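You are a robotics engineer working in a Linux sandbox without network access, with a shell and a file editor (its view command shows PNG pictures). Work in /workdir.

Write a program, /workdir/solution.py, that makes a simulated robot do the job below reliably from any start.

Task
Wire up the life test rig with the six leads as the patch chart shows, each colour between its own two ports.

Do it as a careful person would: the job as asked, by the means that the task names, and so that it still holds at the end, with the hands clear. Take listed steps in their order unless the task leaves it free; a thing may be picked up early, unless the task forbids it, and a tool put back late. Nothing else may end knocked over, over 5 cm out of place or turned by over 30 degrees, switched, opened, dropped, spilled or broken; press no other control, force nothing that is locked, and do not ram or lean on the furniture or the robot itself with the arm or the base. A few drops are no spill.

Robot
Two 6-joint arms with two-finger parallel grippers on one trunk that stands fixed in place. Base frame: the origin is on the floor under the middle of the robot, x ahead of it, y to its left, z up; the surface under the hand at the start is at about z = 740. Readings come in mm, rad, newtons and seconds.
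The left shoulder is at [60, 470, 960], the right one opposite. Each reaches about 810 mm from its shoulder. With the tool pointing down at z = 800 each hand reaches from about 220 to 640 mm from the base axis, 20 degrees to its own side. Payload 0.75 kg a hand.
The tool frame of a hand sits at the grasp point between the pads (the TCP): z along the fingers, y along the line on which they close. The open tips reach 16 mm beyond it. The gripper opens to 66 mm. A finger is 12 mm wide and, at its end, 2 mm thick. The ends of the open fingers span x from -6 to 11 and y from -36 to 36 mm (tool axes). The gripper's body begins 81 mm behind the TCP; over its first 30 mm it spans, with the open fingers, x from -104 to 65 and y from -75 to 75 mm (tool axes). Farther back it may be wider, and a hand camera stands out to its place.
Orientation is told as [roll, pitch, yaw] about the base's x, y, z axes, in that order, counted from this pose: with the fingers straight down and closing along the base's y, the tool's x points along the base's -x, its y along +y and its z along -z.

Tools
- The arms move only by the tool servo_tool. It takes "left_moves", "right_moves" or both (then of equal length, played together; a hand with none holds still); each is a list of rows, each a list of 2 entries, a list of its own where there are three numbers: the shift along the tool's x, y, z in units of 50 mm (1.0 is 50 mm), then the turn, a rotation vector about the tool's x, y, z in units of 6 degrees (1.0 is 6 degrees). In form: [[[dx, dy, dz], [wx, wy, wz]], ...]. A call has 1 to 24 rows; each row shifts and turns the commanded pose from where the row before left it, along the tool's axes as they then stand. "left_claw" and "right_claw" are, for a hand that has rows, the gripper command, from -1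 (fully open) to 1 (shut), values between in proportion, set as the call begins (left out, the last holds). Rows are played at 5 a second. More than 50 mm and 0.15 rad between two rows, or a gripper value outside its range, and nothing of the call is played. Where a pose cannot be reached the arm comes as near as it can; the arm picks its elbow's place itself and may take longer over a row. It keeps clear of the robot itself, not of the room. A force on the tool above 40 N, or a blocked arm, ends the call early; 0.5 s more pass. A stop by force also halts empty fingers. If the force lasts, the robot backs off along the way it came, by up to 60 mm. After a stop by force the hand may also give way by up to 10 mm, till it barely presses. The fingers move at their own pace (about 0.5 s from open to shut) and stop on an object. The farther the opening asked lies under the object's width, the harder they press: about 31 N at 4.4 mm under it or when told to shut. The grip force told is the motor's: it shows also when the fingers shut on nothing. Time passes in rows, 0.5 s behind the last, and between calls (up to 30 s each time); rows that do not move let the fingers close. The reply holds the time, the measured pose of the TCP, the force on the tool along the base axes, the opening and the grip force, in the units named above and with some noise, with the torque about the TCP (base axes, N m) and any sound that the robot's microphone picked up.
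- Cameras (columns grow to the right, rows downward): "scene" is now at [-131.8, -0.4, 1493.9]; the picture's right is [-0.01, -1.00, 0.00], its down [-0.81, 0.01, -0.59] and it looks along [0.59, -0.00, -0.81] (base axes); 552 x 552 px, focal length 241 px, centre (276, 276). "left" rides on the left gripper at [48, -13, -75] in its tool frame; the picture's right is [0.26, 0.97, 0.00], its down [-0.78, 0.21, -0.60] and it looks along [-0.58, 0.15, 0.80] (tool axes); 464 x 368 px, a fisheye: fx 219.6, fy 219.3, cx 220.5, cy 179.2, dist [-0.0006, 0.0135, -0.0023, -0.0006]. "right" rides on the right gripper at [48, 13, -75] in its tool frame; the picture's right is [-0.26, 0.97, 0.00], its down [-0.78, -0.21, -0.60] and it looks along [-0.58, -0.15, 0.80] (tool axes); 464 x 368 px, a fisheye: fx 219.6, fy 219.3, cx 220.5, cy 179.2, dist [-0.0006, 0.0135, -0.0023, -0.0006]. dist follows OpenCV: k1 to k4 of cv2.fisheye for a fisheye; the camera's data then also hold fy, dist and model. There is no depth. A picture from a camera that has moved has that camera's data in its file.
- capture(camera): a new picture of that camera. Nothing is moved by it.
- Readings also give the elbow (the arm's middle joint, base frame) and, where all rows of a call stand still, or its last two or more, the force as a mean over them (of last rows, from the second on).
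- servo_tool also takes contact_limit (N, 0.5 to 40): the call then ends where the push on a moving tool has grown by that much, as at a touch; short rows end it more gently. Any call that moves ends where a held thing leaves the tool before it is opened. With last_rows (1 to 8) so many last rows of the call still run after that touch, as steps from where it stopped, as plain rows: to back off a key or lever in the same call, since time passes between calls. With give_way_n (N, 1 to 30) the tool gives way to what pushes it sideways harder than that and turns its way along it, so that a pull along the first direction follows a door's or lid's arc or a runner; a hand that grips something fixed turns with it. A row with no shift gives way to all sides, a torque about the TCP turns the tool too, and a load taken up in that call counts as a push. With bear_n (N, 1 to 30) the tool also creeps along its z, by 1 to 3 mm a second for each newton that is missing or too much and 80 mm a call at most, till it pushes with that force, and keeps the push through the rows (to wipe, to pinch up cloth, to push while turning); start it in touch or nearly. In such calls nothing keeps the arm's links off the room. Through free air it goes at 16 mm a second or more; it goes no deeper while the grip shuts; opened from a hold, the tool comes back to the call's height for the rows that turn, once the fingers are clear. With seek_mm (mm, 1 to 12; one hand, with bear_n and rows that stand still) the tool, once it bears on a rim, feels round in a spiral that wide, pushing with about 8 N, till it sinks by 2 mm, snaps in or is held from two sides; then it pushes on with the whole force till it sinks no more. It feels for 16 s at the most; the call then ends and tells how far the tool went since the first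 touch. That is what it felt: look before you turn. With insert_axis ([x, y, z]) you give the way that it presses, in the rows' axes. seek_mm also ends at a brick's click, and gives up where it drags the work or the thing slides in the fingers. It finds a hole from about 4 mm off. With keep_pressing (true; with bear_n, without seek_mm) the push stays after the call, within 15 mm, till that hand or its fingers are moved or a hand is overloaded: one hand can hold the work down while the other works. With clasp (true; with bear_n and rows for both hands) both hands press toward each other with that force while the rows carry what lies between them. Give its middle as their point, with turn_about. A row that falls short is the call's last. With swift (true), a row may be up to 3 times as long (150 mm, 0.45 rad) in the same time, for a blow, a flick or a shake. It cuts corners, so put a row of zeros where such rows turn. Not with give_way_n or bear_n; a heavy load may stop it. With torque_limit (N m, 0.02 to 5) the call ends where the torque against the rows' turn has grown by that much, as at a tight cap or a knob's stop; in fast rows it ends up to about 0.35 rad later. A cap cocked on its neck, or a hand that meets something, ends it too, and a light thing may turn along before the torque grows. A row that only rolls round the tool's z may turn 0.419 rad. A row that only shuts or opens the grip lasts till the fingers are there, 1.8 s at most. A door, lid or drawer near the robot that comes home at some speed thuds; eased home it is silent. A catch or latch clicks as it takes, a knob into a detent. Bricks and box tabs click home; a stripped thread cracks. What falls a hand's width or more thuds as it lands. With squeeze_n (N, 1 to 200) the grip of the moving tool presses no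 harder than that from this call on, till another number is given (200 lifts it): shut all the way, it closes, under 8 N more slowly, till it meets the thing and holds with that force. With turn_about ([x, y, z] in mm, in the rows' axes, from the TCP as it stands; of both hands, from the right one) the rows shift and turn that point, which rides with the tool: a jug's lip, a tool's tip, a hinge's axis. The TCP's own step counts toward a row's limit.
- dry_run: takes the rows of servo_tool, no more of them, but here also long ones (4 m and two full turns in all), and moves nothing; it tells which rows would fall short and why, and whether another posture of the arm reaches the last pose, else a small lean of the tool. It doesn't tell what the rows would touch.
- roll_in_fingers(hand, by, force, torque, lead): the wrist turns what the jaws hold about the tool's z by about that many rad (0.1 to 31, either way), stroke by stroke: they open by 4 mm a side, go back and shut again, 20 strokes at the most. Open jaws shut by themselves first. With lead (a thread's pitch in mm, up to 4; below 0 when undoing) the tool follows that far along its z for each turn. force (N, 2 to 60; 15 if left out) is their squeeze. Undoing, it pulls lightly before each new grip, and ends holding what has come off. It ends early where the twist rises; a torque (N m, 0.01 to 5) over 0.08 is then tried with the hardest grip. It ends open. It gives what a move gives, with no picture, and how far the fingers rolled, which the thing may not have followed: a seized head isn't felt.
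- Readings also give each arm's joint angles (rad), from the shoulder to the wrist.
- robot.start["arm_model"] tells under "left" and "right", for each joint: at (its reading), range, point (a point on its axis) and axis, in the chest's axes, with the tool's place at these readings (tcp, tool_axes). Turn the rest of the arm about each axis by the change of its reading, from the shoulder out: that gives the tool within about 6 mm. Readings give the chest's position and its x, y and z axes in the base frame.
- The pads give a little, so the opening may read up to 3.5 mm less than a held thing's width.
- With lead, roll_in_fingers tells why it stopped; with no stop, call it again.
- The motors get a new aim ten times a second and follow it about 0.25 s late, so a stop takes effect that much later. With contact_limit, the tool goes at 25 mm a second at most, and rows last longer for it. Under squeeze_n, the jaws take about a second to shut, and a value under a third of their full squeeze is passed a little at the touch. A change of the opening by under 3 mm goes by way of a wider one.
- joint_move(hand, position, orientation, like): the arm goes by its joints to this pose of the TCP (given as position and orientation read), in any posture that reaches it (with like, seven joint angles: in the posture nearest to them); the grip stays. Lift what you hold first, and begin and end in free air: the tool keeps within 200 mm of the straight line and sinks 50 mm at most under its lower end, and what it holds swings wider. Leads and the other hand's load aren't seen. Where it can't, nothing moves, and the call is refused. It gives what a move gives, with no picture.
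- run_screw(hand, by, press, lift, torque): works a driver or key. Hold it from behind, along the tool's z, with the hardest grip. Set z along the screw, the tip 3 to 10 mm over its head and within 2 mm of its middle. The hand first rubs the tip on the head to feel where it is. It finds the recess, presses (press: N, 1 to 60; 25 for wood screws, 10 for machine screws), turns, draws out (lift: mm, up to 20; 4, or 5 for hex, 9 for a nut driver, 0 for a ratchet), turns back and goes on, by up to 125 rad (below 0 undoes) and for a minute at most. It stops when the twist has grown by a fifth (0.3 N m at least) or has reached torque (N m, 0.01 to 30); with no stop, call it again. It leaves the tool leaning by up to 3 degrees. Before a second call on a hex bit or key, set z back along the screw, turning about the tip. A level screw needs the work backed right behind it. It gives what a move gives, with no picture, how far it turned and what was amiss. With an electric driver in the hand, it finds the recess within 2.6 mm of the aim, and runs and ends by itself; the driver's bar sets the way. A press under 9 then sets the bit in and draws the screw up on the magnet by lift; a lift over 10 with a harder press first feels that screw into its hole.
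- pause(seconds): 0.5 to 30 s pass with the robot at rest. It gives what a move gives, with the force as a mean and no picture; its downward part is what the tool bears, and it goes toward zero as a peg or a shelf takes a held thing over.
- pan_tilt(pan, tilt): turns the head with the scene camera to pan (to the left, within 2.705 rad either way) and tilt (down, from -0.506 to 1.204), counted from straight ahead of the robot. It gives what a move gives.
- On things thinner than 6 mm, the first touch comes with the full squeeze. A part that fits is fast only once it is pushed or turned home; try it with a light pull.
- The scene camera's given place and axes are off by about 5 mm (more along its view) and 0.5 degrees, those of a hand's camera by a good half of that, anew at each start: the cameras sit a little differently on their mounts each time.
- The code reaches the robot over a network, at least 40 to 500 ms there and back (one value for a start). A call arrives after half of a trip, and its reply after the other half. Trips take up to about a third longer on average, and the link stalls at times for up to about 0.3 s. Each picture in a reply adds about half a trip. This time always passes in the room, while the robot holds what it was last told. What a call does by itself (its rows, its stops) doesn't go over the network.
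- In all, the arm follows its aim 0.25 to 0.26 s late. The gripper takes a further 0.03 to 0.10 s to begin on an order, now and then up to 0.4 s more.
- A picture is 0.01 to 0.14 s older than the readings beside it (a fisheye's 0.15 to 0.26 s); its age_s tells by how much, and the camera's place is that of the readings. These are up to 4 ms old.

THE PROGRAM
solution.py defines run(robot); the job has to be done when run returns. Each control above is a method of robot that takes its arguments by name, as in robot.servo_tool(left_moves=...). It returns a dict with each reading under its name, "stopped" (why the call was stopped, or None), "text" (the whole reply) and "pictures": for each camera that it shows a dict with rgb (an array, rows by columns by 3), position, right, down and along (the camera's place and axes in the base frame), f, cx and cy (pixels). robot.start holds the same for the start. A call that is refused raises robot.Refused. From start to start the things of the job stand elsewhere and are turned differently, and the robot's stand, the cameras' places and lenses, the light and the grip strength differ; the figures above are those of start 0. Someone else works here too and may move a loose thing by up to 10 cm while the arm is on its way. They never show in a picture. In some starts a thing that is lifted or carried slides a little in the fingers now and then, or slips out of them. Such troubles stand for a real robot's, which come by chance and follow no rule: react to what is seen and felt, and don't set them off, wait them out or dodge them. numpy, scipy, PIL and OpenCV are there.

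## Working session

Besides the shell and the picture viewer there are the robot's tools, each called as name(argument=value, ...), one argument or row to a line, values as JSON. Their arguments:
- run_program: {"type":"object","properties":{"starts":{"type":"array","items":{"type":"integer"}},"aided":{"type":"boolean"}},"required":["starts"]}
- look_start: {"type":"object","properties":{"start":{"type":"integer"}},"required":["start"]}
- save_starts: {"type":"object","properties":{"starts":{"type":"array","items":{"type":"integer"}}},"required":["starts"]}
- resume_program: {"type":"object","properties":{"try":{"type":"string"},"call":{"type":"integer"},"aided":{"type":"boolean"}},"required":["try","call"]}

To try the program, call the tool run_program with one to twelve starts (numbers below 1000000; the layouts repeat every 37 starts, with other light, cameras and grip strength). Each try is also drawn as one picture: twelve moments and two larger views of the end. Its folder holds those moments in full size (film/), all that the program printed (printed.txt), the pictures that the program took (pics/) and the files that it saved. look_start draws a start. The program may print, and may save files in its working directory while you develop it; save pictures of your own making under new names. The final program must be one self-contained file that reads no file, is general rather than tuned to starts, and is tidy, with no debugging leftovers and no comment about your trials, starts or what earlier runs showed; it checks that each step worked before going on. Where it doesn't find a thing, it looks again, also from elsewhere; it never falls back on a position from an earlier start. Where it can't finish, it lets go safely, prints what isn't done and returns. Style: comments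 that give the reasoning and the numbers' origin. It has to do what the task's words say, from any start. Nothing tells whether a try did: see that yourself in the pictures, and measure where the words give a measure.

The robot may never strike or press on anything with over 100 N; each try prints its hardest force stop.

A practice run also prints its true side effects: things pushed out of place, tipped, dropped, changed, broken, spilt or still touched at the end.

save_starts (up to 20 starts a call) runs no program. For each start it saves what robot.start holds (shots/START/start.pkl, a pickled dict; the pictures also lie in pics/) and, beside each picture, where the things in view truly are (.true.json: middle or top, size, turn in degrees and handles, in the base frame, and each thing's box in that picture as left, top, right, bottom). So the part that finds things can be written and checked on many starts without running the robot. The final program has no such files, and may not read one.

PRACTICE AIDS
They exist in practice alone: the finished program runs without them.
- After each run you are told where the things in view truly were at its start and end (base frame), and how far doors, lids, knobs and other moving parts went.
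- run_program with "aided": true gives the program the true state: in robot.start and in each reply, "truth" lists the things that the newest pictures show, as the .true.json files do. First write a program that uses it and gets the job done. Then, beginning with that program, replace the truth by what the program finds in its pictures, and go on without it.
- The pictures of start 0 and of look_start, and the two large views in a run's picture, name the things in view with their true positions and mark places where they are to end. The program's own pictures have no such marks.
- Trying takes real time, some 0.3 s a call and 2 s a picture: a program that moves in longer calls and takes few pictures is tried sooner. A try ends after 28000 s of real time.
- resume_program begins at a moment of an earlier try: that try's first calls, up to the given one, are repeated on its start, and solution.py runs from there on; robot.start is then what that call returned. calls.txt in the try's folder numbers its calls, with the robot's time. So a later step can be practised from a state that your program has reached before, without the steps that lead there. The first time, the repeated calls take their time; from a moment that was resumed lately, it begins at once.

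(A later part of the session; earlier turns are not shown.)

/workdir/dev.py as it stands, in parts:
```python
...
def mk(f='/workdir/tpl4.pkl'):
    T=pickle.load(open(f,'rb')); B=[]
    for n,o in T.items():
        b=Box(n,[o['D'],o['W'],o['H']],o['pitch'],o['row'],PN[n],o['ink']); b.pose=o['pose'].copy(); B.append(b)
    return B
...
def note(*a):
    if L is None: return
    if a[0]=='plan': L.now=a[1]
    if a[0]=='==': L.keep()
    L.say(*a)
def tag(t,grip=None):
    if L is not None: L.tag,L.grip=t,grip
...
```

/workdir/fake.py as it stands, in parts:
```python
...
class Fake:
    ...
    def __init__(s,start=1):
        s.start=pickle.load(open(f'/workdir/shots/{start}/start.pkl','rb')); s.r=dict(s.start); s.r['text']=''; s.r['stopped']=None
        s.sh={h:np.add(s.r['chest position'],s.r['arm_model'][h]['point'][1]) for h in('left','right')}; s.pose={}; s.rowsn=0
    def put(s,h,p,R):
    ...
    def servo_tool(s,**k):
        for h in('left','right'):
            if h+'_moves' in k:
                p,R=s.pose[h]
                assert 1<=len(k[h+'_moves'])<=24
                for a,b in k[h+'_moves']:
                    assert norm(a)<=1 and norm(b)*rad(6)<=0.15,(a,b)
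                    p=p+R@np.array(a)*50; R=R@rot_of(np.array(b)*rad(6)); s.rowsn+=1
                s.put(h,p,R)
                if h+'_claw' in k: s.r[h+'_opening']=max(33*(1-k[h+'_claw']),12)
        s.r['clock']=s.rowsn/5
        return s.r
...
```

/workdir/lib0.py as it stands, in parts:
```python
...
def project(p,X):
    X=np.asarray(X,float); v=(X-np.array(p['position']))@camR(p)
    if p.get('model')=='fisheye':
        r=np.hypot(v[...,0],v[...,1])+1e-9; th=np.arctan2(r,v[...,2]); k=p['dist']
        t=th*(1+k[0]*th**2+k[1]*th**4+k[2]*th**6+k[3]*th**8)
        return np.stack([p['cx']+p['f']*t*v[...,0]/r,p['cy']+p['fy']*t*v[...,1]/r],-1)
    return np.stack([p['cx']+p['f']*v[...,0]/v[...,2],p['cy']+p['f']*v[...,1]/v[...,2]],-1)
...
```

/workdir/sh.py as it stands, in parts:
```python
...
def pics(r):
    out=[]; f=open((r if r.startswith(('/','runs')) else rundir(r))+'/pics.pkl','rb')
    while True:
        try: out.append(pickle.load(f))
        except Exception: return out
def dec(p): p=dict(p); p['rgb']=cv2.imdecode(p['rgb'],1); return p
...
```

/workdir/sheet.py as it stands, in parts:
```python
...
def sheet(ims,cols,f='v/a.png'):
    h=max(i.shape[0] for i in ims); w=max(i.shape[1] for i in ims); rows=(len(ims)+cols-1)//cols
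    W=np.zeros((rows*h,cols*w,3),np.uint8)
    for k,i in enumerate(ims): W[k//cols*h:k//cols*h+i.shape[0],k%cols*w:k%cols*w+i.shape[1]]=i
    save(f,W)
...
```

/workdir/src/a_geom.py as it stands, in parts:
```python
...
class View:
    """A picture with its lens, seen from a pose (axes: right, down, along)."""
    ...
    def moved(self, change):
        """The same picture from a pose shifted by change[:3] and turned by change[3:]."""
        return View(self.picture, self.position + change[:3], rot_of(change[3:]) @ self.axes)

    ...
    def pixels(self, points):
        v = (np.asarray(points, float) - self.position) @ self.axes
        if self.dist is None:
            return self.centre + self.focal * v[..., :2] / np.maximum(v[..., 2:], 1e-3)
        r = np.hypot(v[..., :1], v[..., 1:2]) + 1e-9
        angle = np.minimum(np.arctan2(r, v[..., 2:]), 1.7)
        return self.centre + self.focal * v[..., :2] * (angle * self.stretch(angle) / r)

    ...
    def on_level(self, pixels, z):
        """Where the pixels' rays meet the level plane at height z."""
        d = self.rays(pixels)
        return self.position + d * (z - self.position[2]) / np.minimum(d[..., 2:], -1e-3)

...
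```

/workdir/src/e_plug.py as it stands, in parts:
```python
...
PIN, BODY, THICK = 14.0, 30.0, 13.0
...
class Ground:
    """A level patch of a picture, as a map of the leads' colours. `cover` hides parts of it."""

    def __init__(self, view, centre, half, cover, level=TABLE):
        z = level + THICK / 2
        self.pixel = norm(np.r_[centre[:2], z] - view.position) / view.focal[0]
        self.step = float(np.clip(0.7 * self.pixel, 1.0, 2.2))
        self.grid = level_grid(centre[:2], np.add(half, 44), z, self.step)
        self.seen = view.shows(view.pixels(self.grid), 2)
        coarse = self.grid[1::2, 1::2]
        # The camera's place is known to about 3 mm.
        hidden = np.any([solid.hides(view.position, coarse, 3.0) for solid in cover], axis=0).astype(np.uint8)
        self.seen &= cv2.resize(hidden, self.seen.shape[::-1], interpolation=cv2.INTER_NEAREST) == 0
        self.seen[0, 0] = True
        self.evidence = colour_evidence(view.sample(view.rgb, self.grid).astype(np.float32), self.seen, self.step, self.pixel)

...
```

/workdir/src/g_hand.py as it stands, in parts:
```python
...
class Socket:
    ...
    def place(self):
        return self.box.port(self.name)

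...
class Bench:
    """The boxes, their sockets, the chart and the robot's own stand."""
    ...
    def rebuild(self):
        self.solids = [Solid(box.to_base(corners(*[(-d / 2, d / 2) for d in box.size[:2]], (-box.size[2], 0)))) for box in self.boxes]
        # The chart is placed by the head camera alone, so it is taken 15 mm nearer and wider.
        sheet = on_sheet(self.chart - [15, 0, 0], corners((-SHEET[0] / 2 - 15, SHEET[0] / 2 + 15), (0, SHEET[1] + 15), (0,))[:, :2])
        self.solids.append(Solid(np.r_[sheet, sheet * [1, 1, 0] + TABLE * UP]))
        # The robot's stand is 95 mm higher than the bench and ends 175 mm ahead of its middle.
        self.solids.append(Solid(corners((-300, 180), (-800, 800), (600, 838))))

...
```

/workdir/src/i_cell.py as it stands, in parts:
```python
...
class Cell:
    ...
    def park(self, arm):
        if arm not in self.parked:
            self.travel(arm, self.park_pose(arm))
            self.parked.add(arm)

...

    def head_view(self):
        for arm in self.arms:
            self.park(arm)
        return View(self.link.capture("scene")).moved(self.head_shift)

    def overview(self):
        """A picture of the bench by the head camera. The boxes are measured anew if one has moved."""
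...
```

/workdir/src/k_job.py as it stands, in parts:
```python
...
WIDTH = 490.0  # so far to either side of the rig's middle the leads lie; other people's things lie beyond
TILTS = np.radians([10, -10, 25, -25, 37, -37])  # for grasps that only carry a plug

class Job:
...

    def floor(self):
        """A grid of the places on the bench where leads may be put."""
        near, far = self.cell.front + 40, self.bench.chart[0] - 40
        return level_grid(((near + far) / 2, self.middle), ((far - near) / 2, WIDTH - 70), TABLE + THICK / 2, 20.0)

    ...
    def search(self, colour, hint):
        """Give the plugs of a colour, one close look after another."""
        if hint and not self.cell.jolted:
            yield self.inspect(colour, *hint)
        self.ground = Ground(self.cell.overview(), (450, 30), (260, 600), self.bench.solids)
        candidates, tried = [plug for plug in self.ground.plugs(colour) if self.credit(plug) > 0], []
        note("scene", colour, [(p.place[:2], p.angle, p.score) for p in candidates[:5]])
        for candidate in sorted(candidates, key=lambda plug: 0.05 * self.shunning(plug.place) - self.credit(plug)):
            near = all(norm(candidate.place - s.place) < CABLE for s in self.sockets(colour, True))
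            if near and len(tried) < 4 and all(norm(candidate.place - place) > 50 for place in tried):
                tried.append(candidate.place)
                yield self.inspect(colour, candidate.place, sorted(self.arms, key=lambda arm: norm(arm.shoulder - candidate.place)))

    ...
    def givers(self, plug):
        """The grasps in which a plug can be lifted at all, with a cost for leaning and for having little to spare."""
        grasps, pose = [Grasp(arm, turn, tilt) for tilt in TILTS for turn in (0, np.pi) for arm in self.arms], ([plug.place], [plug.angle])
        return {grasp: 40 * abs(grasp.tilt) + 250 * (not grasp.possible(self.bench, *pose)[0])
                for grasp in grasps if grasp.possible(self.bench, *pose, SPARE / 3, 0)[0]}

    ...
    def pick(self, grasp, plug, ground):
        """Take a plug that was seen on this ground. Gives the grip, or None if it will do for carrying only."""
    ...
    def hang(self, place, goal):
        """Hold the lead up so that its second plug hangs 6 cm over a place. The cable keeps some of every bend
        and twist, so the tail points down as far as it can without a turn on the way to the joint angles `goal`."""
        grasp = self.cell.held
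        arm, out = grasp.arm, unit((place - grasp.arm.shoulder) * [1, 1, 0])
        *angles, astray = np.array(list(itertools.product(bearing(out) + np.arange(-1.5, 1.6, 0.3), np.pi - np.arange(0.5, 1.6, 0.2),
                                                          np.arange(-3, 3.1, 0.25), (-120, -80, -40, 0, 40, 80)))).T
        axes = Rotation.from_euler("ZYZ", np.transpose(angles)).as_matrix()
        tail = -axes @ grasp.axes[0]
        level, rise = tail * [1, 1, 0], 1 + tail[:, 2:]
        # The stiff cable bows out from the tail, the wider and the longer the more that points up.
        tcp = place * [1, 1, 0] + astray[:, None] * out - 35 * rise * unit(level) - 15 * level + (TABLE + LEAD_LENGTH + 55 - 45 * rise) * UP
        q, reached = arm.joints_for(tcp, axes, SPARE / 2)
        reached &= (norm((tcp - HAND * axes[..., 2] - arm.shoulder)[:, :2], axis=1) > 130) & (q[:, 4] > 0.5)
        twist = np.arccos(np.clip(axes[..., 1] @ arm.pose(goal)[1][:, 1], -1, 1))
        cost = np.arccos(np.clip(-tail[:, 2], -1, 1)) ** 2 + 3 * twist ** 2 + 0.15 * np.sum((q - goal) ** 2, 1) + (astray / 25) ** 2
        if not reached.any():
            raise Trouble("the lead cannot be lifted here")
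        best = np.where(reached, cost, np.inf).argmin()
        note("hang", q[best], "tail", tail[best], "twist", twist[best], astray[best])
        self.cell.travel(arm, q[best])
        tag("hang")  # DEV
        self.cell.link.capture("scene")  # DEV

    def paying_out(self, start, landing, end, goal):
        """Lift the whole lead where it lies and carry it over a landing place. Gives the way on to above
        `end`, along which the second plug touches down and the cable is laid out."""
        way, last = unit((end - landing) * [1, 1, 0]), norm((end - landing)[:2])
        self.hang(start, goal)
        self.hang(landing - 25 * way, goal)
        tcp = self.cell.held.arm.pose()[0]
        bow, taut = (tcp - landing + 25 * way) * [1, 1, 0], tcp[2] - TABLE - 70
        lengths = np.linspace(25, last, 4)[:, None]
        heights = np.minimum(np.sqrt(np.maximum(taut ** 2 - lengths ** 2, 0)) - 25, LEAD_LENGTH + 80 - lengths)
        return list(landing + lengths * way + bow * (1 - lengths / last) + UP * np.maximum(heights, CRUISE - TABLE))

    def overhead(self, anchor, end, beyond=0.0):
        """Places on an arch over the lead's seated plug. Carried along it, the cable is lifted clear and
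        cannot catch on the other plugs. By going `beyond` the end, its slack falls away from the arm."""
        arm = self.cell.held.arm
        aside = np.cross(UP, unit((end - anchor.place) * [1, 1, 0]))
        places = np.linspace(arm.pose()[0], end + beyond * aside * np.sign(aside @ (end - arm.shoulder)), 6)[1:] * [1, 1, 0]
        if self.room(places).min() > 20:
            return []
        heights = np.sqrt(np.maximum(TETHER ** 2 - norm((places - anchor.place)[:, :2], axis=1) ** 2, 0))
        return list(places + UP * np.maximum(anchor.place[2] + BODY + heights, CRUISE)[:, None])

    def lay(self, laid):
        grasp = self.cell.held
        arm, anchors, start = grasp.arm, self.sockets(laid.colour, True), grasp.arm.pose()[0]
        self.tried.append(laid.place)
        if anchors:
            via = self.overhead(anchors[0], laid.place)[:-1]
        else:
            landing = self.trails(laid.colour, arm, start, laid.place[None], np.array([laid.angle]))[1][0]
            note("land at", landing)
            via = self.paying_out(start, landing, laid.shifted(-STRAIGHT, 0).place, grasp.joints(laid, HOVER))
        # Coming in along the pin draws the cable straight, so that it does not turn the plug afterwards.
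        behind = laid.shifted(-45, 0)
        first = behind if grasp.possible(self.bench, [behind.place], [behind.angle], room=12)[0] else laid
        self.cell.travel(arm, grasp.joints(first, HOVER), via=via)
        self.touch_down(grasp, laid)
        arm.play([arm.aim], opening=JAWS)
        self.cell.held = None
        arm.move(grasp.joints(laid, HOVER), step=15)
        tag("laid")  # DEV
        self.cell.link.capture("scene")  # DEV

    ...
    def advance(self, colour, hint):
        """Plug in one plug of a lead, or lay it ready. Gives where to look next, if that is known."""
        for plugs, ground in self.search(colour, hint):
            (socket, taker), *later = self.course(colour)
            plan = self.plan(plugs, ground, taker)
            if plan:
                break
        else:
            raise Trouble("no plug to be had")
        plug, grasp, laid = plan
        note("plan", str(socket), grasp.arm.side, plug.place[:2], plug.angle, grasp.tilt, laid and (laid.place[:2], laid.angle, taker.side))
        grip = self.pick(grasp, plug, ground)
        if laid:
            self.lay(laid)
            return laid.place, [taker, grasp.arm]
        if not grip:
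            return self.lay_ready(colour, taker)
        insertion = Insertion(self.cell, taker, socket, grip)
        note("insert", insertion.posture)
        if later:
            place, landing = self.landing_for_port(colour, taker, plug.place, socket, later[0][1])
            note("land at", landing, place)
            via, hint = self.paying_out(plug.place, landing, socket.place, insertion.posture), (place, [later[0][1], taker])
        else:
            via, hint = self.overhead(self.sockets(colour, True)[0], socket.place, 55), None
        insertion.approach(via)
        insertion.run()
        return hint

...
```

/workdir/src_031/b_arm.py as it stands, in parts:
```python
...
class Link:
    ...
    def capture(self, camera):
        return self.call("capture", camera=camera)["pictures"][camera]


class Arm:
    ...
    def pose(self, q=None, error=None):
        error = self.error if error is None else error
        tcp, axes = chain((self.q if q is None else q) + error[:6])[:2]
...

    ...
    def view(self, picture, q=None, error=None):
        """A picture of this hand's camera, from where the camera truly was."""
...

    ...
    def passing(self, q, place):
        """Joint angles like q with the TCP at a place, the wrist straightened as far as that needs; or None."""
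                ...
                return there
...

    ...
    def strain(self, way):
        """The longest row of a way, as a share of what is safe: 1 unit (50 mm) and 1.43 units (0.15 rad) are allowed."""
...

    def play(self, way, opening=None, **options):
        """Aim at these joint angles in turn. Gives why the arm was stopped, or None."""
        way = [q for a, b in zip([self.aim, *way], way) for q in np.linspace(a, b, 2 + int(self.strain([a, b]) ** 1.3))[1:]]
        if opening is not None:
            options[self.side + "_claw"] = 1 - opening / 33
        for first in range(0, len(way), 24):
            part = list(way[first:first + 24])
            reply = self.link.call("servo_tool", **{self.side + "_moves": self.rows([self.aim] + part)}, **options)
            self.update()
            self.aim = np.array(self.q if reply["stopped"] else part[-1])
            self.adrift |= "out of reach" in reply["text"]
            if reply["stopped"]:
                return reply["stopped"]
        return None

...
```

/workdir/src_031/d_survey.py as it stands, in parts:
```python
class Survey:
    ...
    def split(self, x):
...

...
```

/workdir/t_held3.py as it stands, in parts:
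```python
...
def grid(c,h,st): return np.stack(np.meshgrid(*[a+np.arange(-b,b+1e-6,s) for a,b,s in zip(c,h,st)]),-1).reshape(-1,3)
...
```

```bash
cd /workdir; grep -h "VARIANT\|SHAKE\|^plan" runs/033_start{114,262,299,151}/log.txt | cut -c1-140; python - <<'E'
import sh,cv2,numpy as np
from sheet import sheet
from lib0 import project
ims=[]
for r in ('33_114','33_262','33_299','33_336','33_151','33_447'):
    P=sh.pics(r)
    for i in range(len(P)-6,len(P)):
        p=sh.dec(P[i]); c=project(p,[430,400,800]).astype(int)
        im=p['rgb'][c[1]-70:c[1]+45,max(c[0]-65,0):c[0]+50]; im=cv2.resize(im,(230,230),interpolation=cv2.INTER_CUBIC); cv2.putText(im,f'{r} {p["tag"]}',(5,14),0,0.5,(255,255,0),2); ims.append(im)
sheet(ims,6)
E
```

```text
VARIANT yellow 1 2
plan yellow lead in x y left (479 536) 2.68 0.17 None
SHAKE side None
SHAKE air None
SHAKE dunk None
SHAKE dunk None
VARIANT yellow 1 1
plan yellow lead in x y left (482 533) 2.67 0.17 None
SHAKE dunk None
SHAKE dunk None
SHAKE air None
SHAKE side None
VARIANT yellow 1 2
plan yellow lead in x y left (481 535) 2.66 0.17 None
SHAKE side None
SHAKE air None
SHAKE dunk None
SHAKE dunk None
VARIANT yellow 0 0
plan yellow lead in x y left (467 500) 2.77 0.17 None
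SHAKE air None
SHAKE side None
SHAKE dunk None
SHAKE dunk None
```

View /workdir/v/a.png

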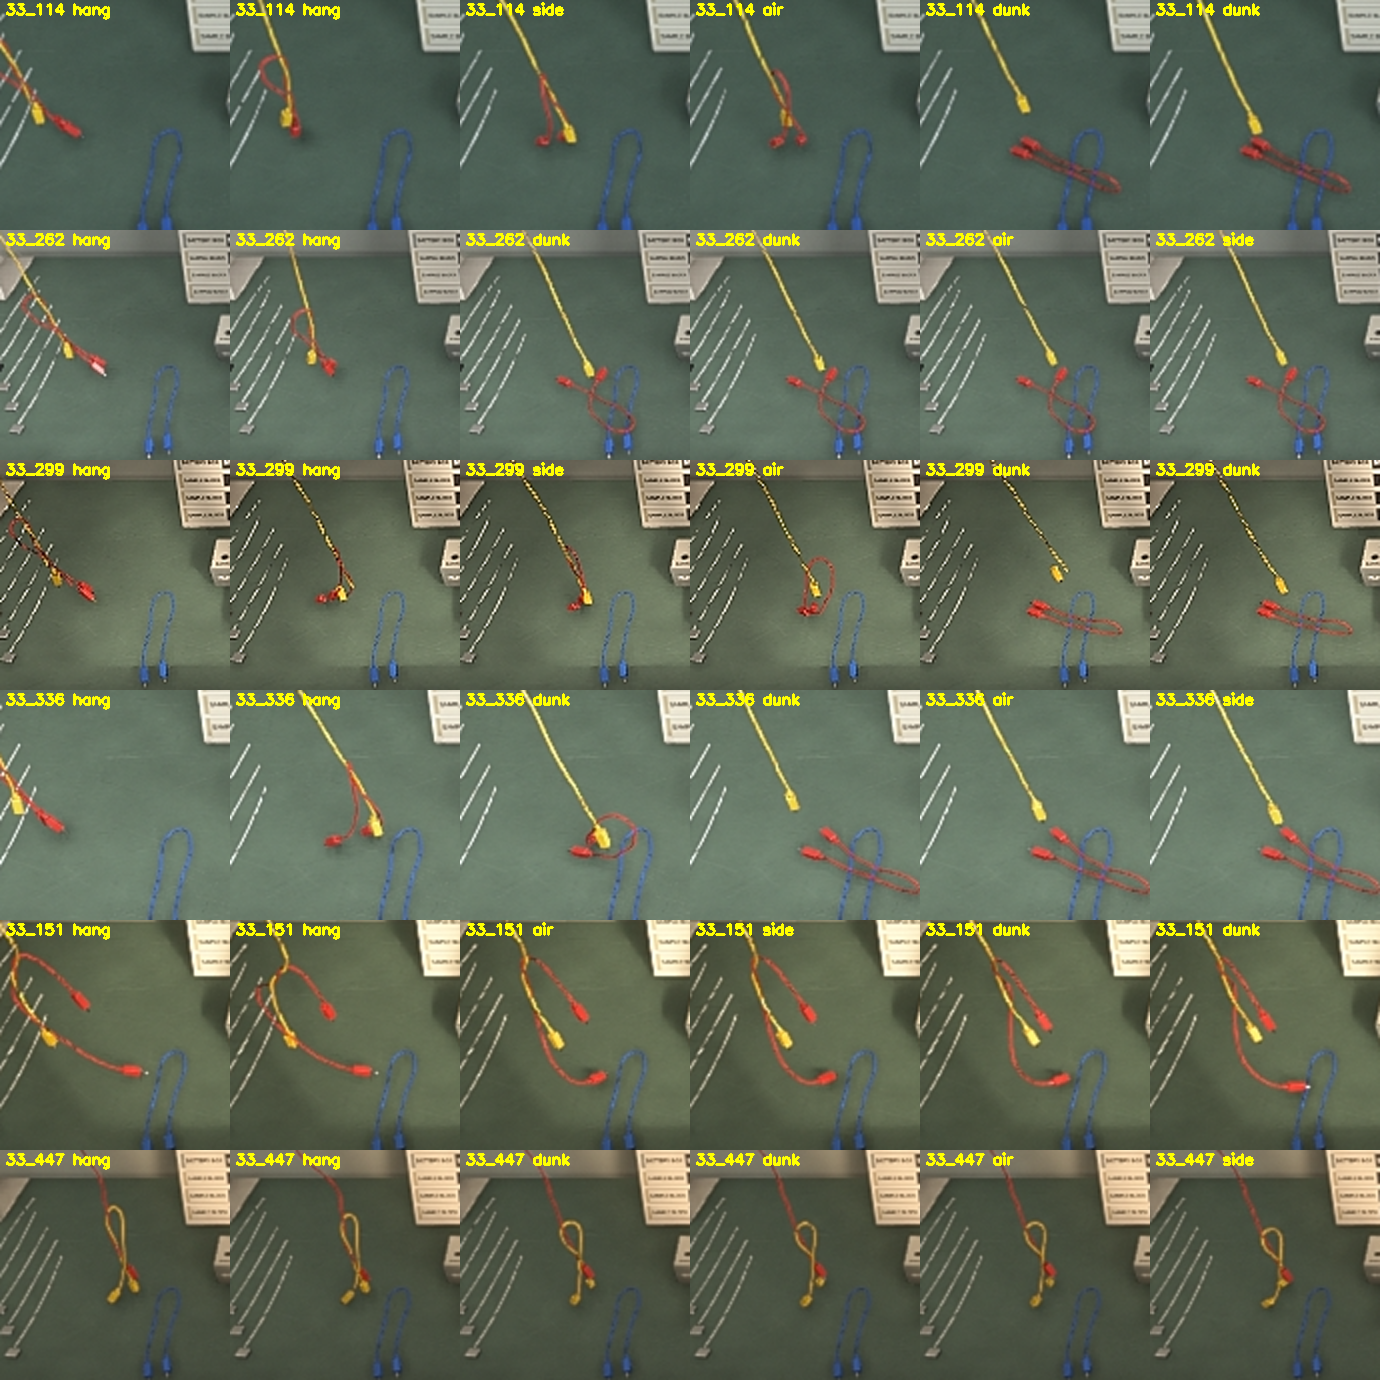

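```bash
cd /workdir && cat > t_pass.py <<'E'
from dev import *
import sh
def ground(p):
    p=sh.dec(p); v=View(p,*p['view']); B=mk()
    for b,x in zip(B,p['boxes']): b.pose=x
    bench=Bench(B); bench.chart=p['chart']; bench.rebuild()
    return Ground(v,(450,30),(260,600),bench.solids),v
def hand(p):
    s=p['state']; return max((np.array(s[h+'_position']) for h in('left','right')),key=lambda x:x[2])
def riders(g1,g2,v,tcp,colour):
    line=np.linspace(np.r_[tcp[:2],TABLE],np.r_[tcp[:2],TABLE+250],12)
    spots=v.on_level(v.pixels(line),TABLE)
    near=np.min(norm(g2.grid[...,None,:2]-spots[:,:2],axis=-1),-1)<130
    out={}
    for c in g2.evidence:
        if c not in(colour,'black'):
            new=g2.evidence[c]-1.5*cv2.dilate(g1.evidence[c],np.ones((7,7)))
            out[c]=int(np.sum((new>0.3)&near)*g2.step**2)
    return out
if __name__=='__main__':
  R=[]
  for d in sorted(glob.glob('runs/03[23]_*')):
    P=sh.pics(d)
    for i in range(len(P)-1):
        if P[i]['tag']=='hang' and P[i+1]['tag']=='hang':
            (g1,_),(g2,v)=ground(P[i]),ground(P[i+1]); col=P[i]['job'].split()[0]
            o=riders(g1,g2,v,hand(P[i+1]),col); c=max(o,key=o.get)
            R.append((o[c],d[5:],i,col,c,int(norm(hand(P[i])-hand(P[i+1])))))
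  R.sort(reverse=True)
  for r in R[:45]: print(r)
  print(len(R)); print([r for r in R if r[1].startswith('033') or r[1].endswith('77') and r[3] in('yellow','red')])
E
time python t_pass.py
```

```text
(3179, '033_start151', 14, 'yellow', 'red', 105)
(2681, '033_start336', 14, 'yellow', 'red', 137)
(2545, '033_start188', 15, 'yellow', 'red', 107)
(2482, '033_start373', 15, 'yellow', 'red', 136)
(2308, '032_start77', 82, 'yellow', 'red', 105)
(1732, '032_start77', 87, 'yellow', 'red', 496)
(1393, '033_start114', 15, 'yellow', 'red', 133)
(1306, '032_start77', 93, 'yellow', 'red', 239)
(1214, '033_start299', 14, 'yellow', 'red', 139)
(1200, '033_start262', 15, 'yellow', 'red', 136)
(866, '033_start484', 14, 'red', 'yellow', 28)
(745, '033_start521', 14, 'red', 'yellow', 29)
(696, '033_start225', 14, 'red', 'yellow', 28)
(667, '033_start410', 16, 'yellow', 'red', 139)
(619, '032_start77', 148, 'red', 'yellow', 143)
(251, '032_start54', 60, 'yellow', 'white', 100)
(227, '032_start51', 54, 'yellow', 'white', 125)
(217, '032_start49', 134, 'green', 'yellow', 151)
(212, '032_start52', 151, 'green', 'white', 67)
(208, '032_start81', 154, 'green', 'yellow', 185)
(116, '032_start56', 101, 'blue', 'green', 58)
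(77, '032_start56', 141, 'green', 'white', 116)
(67, '032_start49', 94, 'blue', 'white', 261)
(53, '032_start85', 91, 'yellow', 'white', 141)
(48, '032_start81', 19, 'black', 'white', 99)
(48, '032_start51', 37, 'white', 'green', 69)
(43, '032_start50', 143, 'green', 'yellow', 50)
(29, '032_start81', 165, 'green', 'white', 265)
(29, '032_start81', 117, 'blue', 'white', 193)
(29, '032_start81', 14, 'black', 'white', 112)
(24, '032_start77', 21, 'black', 'white', 200)
(24, '032_start51', 65, 'yellow', 'white', 212)
(24, '032_start51', 14, 'black', 'white', 183)
(19, '032_start57', 100, 'blue', 'white', 484)
(14, '032_start77', 16, 'black', 'yellow', 259)
(14, '032_start57', 40, 'white', 'yellow', 83)
(14, '032_start55', 72, 'yellow', 'blue', 65)
(14, '032_start54', 14, 'black', 'white', 298)
(14, '032_start53', 14, 'black', 'green', 306)
(9, '032_start57', 14, 'black', 'yellow', 277)
(9, '032_start55', 106, 'blue', 'white', 86)
(4, '032_start81', 159, 'green', 'white', 84)
(4, '032_start57', 94, 'blue', 'white', 168)
(4, '032_start52', 25, 'black', 'red', 199)
(4, '032_start50', 48, 'white', 'yellow', 21)
184
[(3179, '033_start151', 14, 'yellow', 'red', 105), (2681, '033_start336', 14, 'yellow', 'red', 137), (2545, '033_start188', 15, 'yellow', 'red', 107), (2482, '033_start373', 15, 'yellow', 'red', 136), (2308, '032_start77', 82, 'yellow', 'red', 105), (1732, '032_start77', 87, 'yellow', 'red', 496), (1393, '033_start114', 15, 'yellow', 'red', 133), (1306, '032_start77', 93, 'yellow', 'red', 239), (1214, '033_start299', 14, 'yellow', 'red', 139), (1200, '033_start262', 15, 'yellow', 'red', 136), (866, '033_start484', 14, 'red', 'yellow', 28), (745, '033_start521', 14, 'red', 'yellow', 29), (696, '033_start225', 14, 'red', 'yellow', 28), (667, '033_start410', 16, 'yellow',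 'red', 139), (619, '032_start77', 148, 'red', 'yellow', 143), (0, '033_start447', 16, 'red', 'yellow', 34), (0, '032_start77', 154, 'red', 'yellow', 119), (0, '032_start77', 143, 'red', 'yellow', 223)]
real	1m37.900s
user	1m27.023s
sys	0m8.952s
```

```bash
cd /workdir && cp -r src src_032 && python - <<'E'
import re
def sub(f,a,b,n=1):
    s=open('src/'+f).read(); assert s.count(a)>=1,(f,a); assert n!=1 or s.count(a)==1,(f,a,s.count(a)); open('src/'+f,'w').write(s.replace(a,b))
# swift rows
sub('b_arm.py','''        way = [q for a, b in zip([self.aim, *way], way) for q in np.linspace(a, b, 2 + int(self.strain([a, b]) ** 1.3))[1:]]
''','''        allowed = 3 if options.get("swift") else 1
        way = [q for a, b in zip([self.aim, *way], way) for q in np.linspace(a, b, 2 + int((self.strain([a, b]) / allowed) ** 1.3))[1:]]
''')
# whole-bench ground
sub('k_job.py','''        self.ground = Ground(self.cell.overview(), (450, 30), (260, 600), self.bench.solids)
''','''        self.ground = self.whole(self.cell.overview())
''')
sub('k_job.py','''    def floor(self):
''','''    def whole(self, view):
        """All of the bench that the arms reach, in a picture of the head camera."""
        return Ground(view, (450, 30), (260, 600), self.bench.solids)

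    def floor(self):
''')
sub('e_plug.py','''        z = level + THICK / 2
''','''        self.view, z = view, TABLE + THICK / 2
''')
sub('e_plug.py','cover, level=TABLE):','cover):')
sub('k_job.py','''so the tail points down as far as it can without a turn on the way to the joint angles `goal`."""''','''so the tail points down as far as it can without a turn on the way to the joint angles `goal`.
        Gives the bench as the head camera then sees it."""''')
sub('k_job.py','''        tag("hang")  # DEV
        self.cell.link.capture("scene")  # DEV
''','''        tag("hang")
        return self.whole(self.cell.head_picture())

    def burdened(self, colour, before, after):
        """Whether another lead has come along with the hanging one, from one picture to the next."""
        below = np.linspace(TABLE * UP, (TABLE + 250) * UP, 8) + self.cell.held.arm.pose()[0] * [1, 1, 0]
        near = norm(after.grid[:, :, None] - after.view.on_level(after.view.pixels(below), TABLE), axis=-1).min(-1) < 130
        # The hand itself is black.
        others = {s.colour for s in self.bench.sockets if not s.filled} - {colour, "black"}
        new = [after.evidence[other] - 1.5 * cv2.dilate(before.evidence[other], np.ones((7, 7))) for other in others]
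        area = max([np.sum(near & (image > 0.3)) for image in new], default=0) * after.step ** 2
        note("RIDER" if area > 400 else "rider", area)
        # A lead covers 2500 mm^2 or more of the picture; moving shadows and glints make up to 250.
        return area > 400

    def shake(self, goal):
        """Leads that lay woven wind round each other when one is lifted. Over an open place, let them sink on
        to the bench and jerk the held one up: each jerk strips the other some way down. Gives the last picture."""
        arm, floor = self.cell.held.arm, self.floor()
        room = np.min([self.room(floor), floor[..., 0] - self.cell.front, WIDTH + 50 - np.abs(floor[..., 1] - self.middle)], axis=0)
        cost = 0.3 * np.abs(norm((floor - arm.shoulder)[..., :2], axis=-1) - 380) - np.minimum(room, 170)
        self.hang(floor.reshape(-1, 3)[cost.argmin()], goal)
        tcp = arm.pose()[0]
        way = [arm.passing(arm.q, tcp + height * UP) for height in JERK]
        way = [arm.aim + q - arm.q for q in way if q is not None]
        if way and self.cell.room(arm, way, 16) > 20:
            arm.play(way * 6 + [arm.aim] * 3, swift=True)
        tag("shaken")
        return self.whole(self.cell.head_picture())
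''')
sub('k_job.py','''    def paying_out(self, start, landing, end, goal):''','''    def paying_out(self, colour, start, landing, end, goal):''')
sub('k_job.py','''        self.hang(start, goal)
        self.hang(landing - 25 * way, goal)
''','''        before = self.hang(start, goal)
        for left in reversed(range(6)):
            after = self.hang(landing - 25 * way, goal)
            if not left or not self.burdened(colour, before, after):
                break
            before = self.shake(goal)
''')
sub('k_job.py','self.paying_out(start, landing,','self.paying_out(laid.colour, start, landing,')
sub('k_job.py','self.paying_out(plug.place, landing,','self.paying_out(colour, plug.place, landing,')
sub('k_job.py','''TILTS = np''','''JERK = (-110, -220, -330, -330, -190, -50, 90)  # heights of a shaking hand, row by row; a swift row goes 150 mm at most
TILTS = np''')
sub('i_cell.py','''    def head_view(self):
        for arm in self.arms:
            self.park(arm)
        return View(self.link.capture("scene")).moved(self.head_shift)
''','''    def head_picture(self):
        return View(self.link.capture("scene")).moved(self.head_shift)

    def head_view(self):
        for arm in self.arms:
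            self.park(arm)
        return self.head_picture()
''')
E
cat > x_shake.py <<'E'
from dev import *
import dev,zlib
def todo(job):
    link=job.cell.link
    v=zlib.crc32(link.robot.start['pictures']['scene']['rgb'].tobytes())
    colour,which=(('yellow',0),('yellow',0),('red',0),('red',1))[v%4]; order=(v>>3)%3
    dev.JERK=((-110,-220,-330,-330,-190,-50,90),(-95,-190,-190,-50,90),(-90,-170,-250,-250,-250,-110,30,170,60))[order]
    note('VARIANT',colour,which,order)
    plugs,ground=next(job.search(colour,None))
    plugs=sorted(plugs[:2],key=lambda p:p.place[1]); plug=plugs[which%len(plugs)]
    giv=job.givers(plug); grasp=min(giv,key=giv.get); arm=grasp.arm
    note('plan',colour+' lead in x y',arm.side,plug.place[:2],plug.angle,grasp.tilt,None)
    job.pick(grasp,plug,ground)
    job.paying_out(colour,plug.place,np.array([330,480,746.]),np.array([300,100,746.]),arm.q)
E
python dups.py; python -c "import x_shake"; cat t_smoke.py | head -40; python t_smoke.py 44 | tail -15
```

```text
{}
from fake import *
from sh import pics,dec,sheet
import time,sys,dev
class LL:
    def say(s,*a):
        if V or a[0]=='hang' and H: print('   ',*map(fmt,a))
    def keep(s): pass
V='v' in sys.argv; H='h' in sys.argv
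dev.L=LL(); ims=[]
COL=dict(red=(255,0,0),green=(0,255,0),blue=(60,120,255),yellow=(255,255,0),white=(255,255,255),black=(0,0,0))
for s in map(int,sys.argv[1].split(',')):
    cell=cell_from(sorted(glob.glob(f'runs/028_start{s}/state*.pkl'),key=lambda f:int(f.split('state')[-1][:-4]))[0],s-37); job=Job(cell); cell.link.capture=lambda c:None
    P=[p for p in pics(f'28_{s}') if p['cam']=='scene']; v=View(dec(P[1])).moved(cell.head_shift)
    job.ground=Ground(v,(450,30),(260,600),cell.bench.solids); done=[]
    g=level_grid((450,30),(270,620),TABLE+5,1.8); im=np.ascontiguousarray(cv2.remap(v.rgb,v.pixels(g).astype(np.float32),None,cv2.INTER_CUBIC))
    px=lambda p:(int((650-p[1])/1.8),int((720-p[0])/1.8))
    def arrow(p,a,c,t=2): cv2.arrowedLine(im,px(p-20*heading(a)),px(p+25*heading(a)),COL[c],t)
    for col in job.order():
        t=time.process_time(); c0=cell.link.readings['clock']; out=f'{s} {col}'
        pl=job.ground.plugs(col)[:2]; job.tried=[]
        try:
          for step in range(5):
            if not job.sockets(col,False): break
            (socket,taker),*later=job.course(col)
            plan=job.plan(pl,job.ground,taker)
            if not plan: out+=' NONE'; break
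            plug,grasp,laid=plan
            cell.travel(grasp.arm,grasp.joints(plug,HOVER),opening=JAWS); job.touch_down(grasp,plug); grasp.arm.play([grasp.arm.aim],opening=0); cell.held=grasp
            grip=grasp.grip(plug,*grasp.arm.pose())
            if laid:
                c=''
                if not job.sockets(col,True):
                    c,e=job.trails(col,grasp.arm,plug.place,laid.place[None],np.array([laid.angle])); c='%.0f'%c[0]
                    cv2.polylines(im,[np.array([px(e[0]),px(laid.shifted(-STRAIGHT,0).place),px(laid.place)])],False,COL[col],1); cv2.circle(im,px(e[0]),4,COL[col],1)
                job.lay(laid); pl=[laid]; out+=f' | {grasp.arm.side[0]} t{grasp.turn:.0f} {grasp.tilt:.1f} lay {fmt(laid.place[:2])} {laid.angle:.1f} {c}'; arrow(laid.place,laid.angle,col,1); continue
            ins=Insertion(cell,taker,socket,grip); ins.sight=lambda:None; ins.measure=lambda *a:None; ins.standing=lambda:0
            if later:
                place,landing=job.landing_for_port(col,taker,plug.place,socket,later[0][1]); via=job.paying_out(plug.place,landing,socket.place,ins.posture)
                pl=[Plug(col,place,bearing(landing-socket.place),1)]; arrow(place,pl[0].angle,col); out+=f' land d{norm((place-socket.place)[:2]):.0f}'
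            else: via=job.overhead(job.sockets(col,True)[0],socket.place,55)Traceback (most recent call last):
  File "/workdir/t_smoke.py", line 35, in <module>
    job.lay(laid); pl=[laid]; out+=f' | {grasp.arm.side[0]} t{grasp.turn:.0f} {grasp.tilt:.1f} lay {fmt(laid.place[:2])} {laid.angle:.1f} {c}'; arrow(laid.place,laid.angle,col,1); continue
    ~~~~~~~^^^^^^
  File "/workdir/src/k_job.py", line 411, in lay
    via = self.paying_out(laid.colour, start, landing, laid.shifted(-STRAIGHT, 0).place, grasp.joints(laid, HOVER))
  File "/workdir/src/k_job.py", line 379, in paying_out
    before = self.hang(start, goal)
  File "/workdir/src/k_job.py", line 346, in hang
    return self.whole(self.cell.head_picture())
                      ~~~~~~~~~~~~~~~~~~~~~~^^
  File "/workdir/src/i_cell.py", line 106, in head_picture
    return View(self.link.capture("scene")).moved(self.head_shift)
           ~~~~^^^^^^^^^^^^^^^^^^^^^^^^^^^^
  File "/workdir/src/a_geom.py", line 68, in __init__
    self.rgb = picture["rgb"]
               ~~~~~~~^^^^^^^
TypeError: 'NoneType' object is not subscriptable
```

```bash
cd /workdir && python - <<'E'
s=open('t_smoke.py').read()
s=s.replace("; cell.link.capture=lambda c:None","").replace("    job.ground=Ground","    cell.link.capture=lambda c:v.picture\n    if 's' in sys.argv: job.burdened=lambda *a,n=itertools.count(): next(n)%2==0\n    job.ground=Ground").replace("job.paying_out(plug.place","job.paying_out(col,plug.place")
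open('t_smoke.py','w').write(s)
s=open('fake.py').read()
s=s.replace("assert norm(a)<=1 and norm(b)*rad(6)<=0.15,(a,b)","f=3 if k.get('swift') else 1; assert norm(a)<=f and norm(b)*rad(6)<=0.15*f,(a,b)\n                    s.swifts+=f==3").replace("s.rowsn=0","s.rowsn=0; s.swifts=0")
open('fake.py','w').write(s)
E
tail -8 t_smoke.py; echo "print('swift rows',cell.link.robot.swifts)" >> t_smoke.py;  python t_smoke.py 44 s | tail -15
```

```text
            else: via=job.overhead(job.sockets(col,True)[0],socket.place,55)
            miss=sum(taker.passing(taker.q,p) is None for p in via)
            ins.approach(via); ins.release(); out+=f' | {taker.side[0]} {socket.box.name[0]}{socket.name} b{len(ins.beside())}'+(f' miss{miss}' if miss else '')
        except Trouble as e: out+=f' TROUBLE {e}'; job.let_go(col)
        job.ground.evidence[col]*=0
        print(out,'cpu %.1f sim %.0f'%(time.process_time()-t,cell.link.readings['clock']-c0),flush=True)
    ims.append(im)
sheet(ims,2)
44 black | r t0 0.2 lay (251 -379) 2.9 239 | r t0 0.6 lay (311 181) 1.0 48 land d280 | l bNEG b1 | l t0 0.2 lay (391 301) 1.0  | l cCOM b1 cpu 17.0 sim 168
44 white land d280 | r c1 b1 | r t0 0.2 lay (331 -359) -2.9  | r sC b1 cpu 4.5 sim 59
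44 yellow | l t0 0.2 lay (291 141) -1.6 147 | r t0 -0.4 lay (291 -359) 2.9 197 land d276 | r c2 b1 | r sA b1 cpu 11.8 sim 152
44 blue | l t0 0.2 lay (291 141) -1.6 146 | r t0 -0.4 lay (291 -359) 2.9 197 land d245 | r c3 b1 | r sB b1 cpu 13.8 sim 153
44 red land d274 | l bPOS b1 | l sFEED b1 cpu 3.8 sim 55
44 green | r t0 0.6 lay (311 181) 1.0 39 land d260 | l bEARTH b1 | l sEARTH b1 cpu 12.3 sim 131
swift rows 938
```

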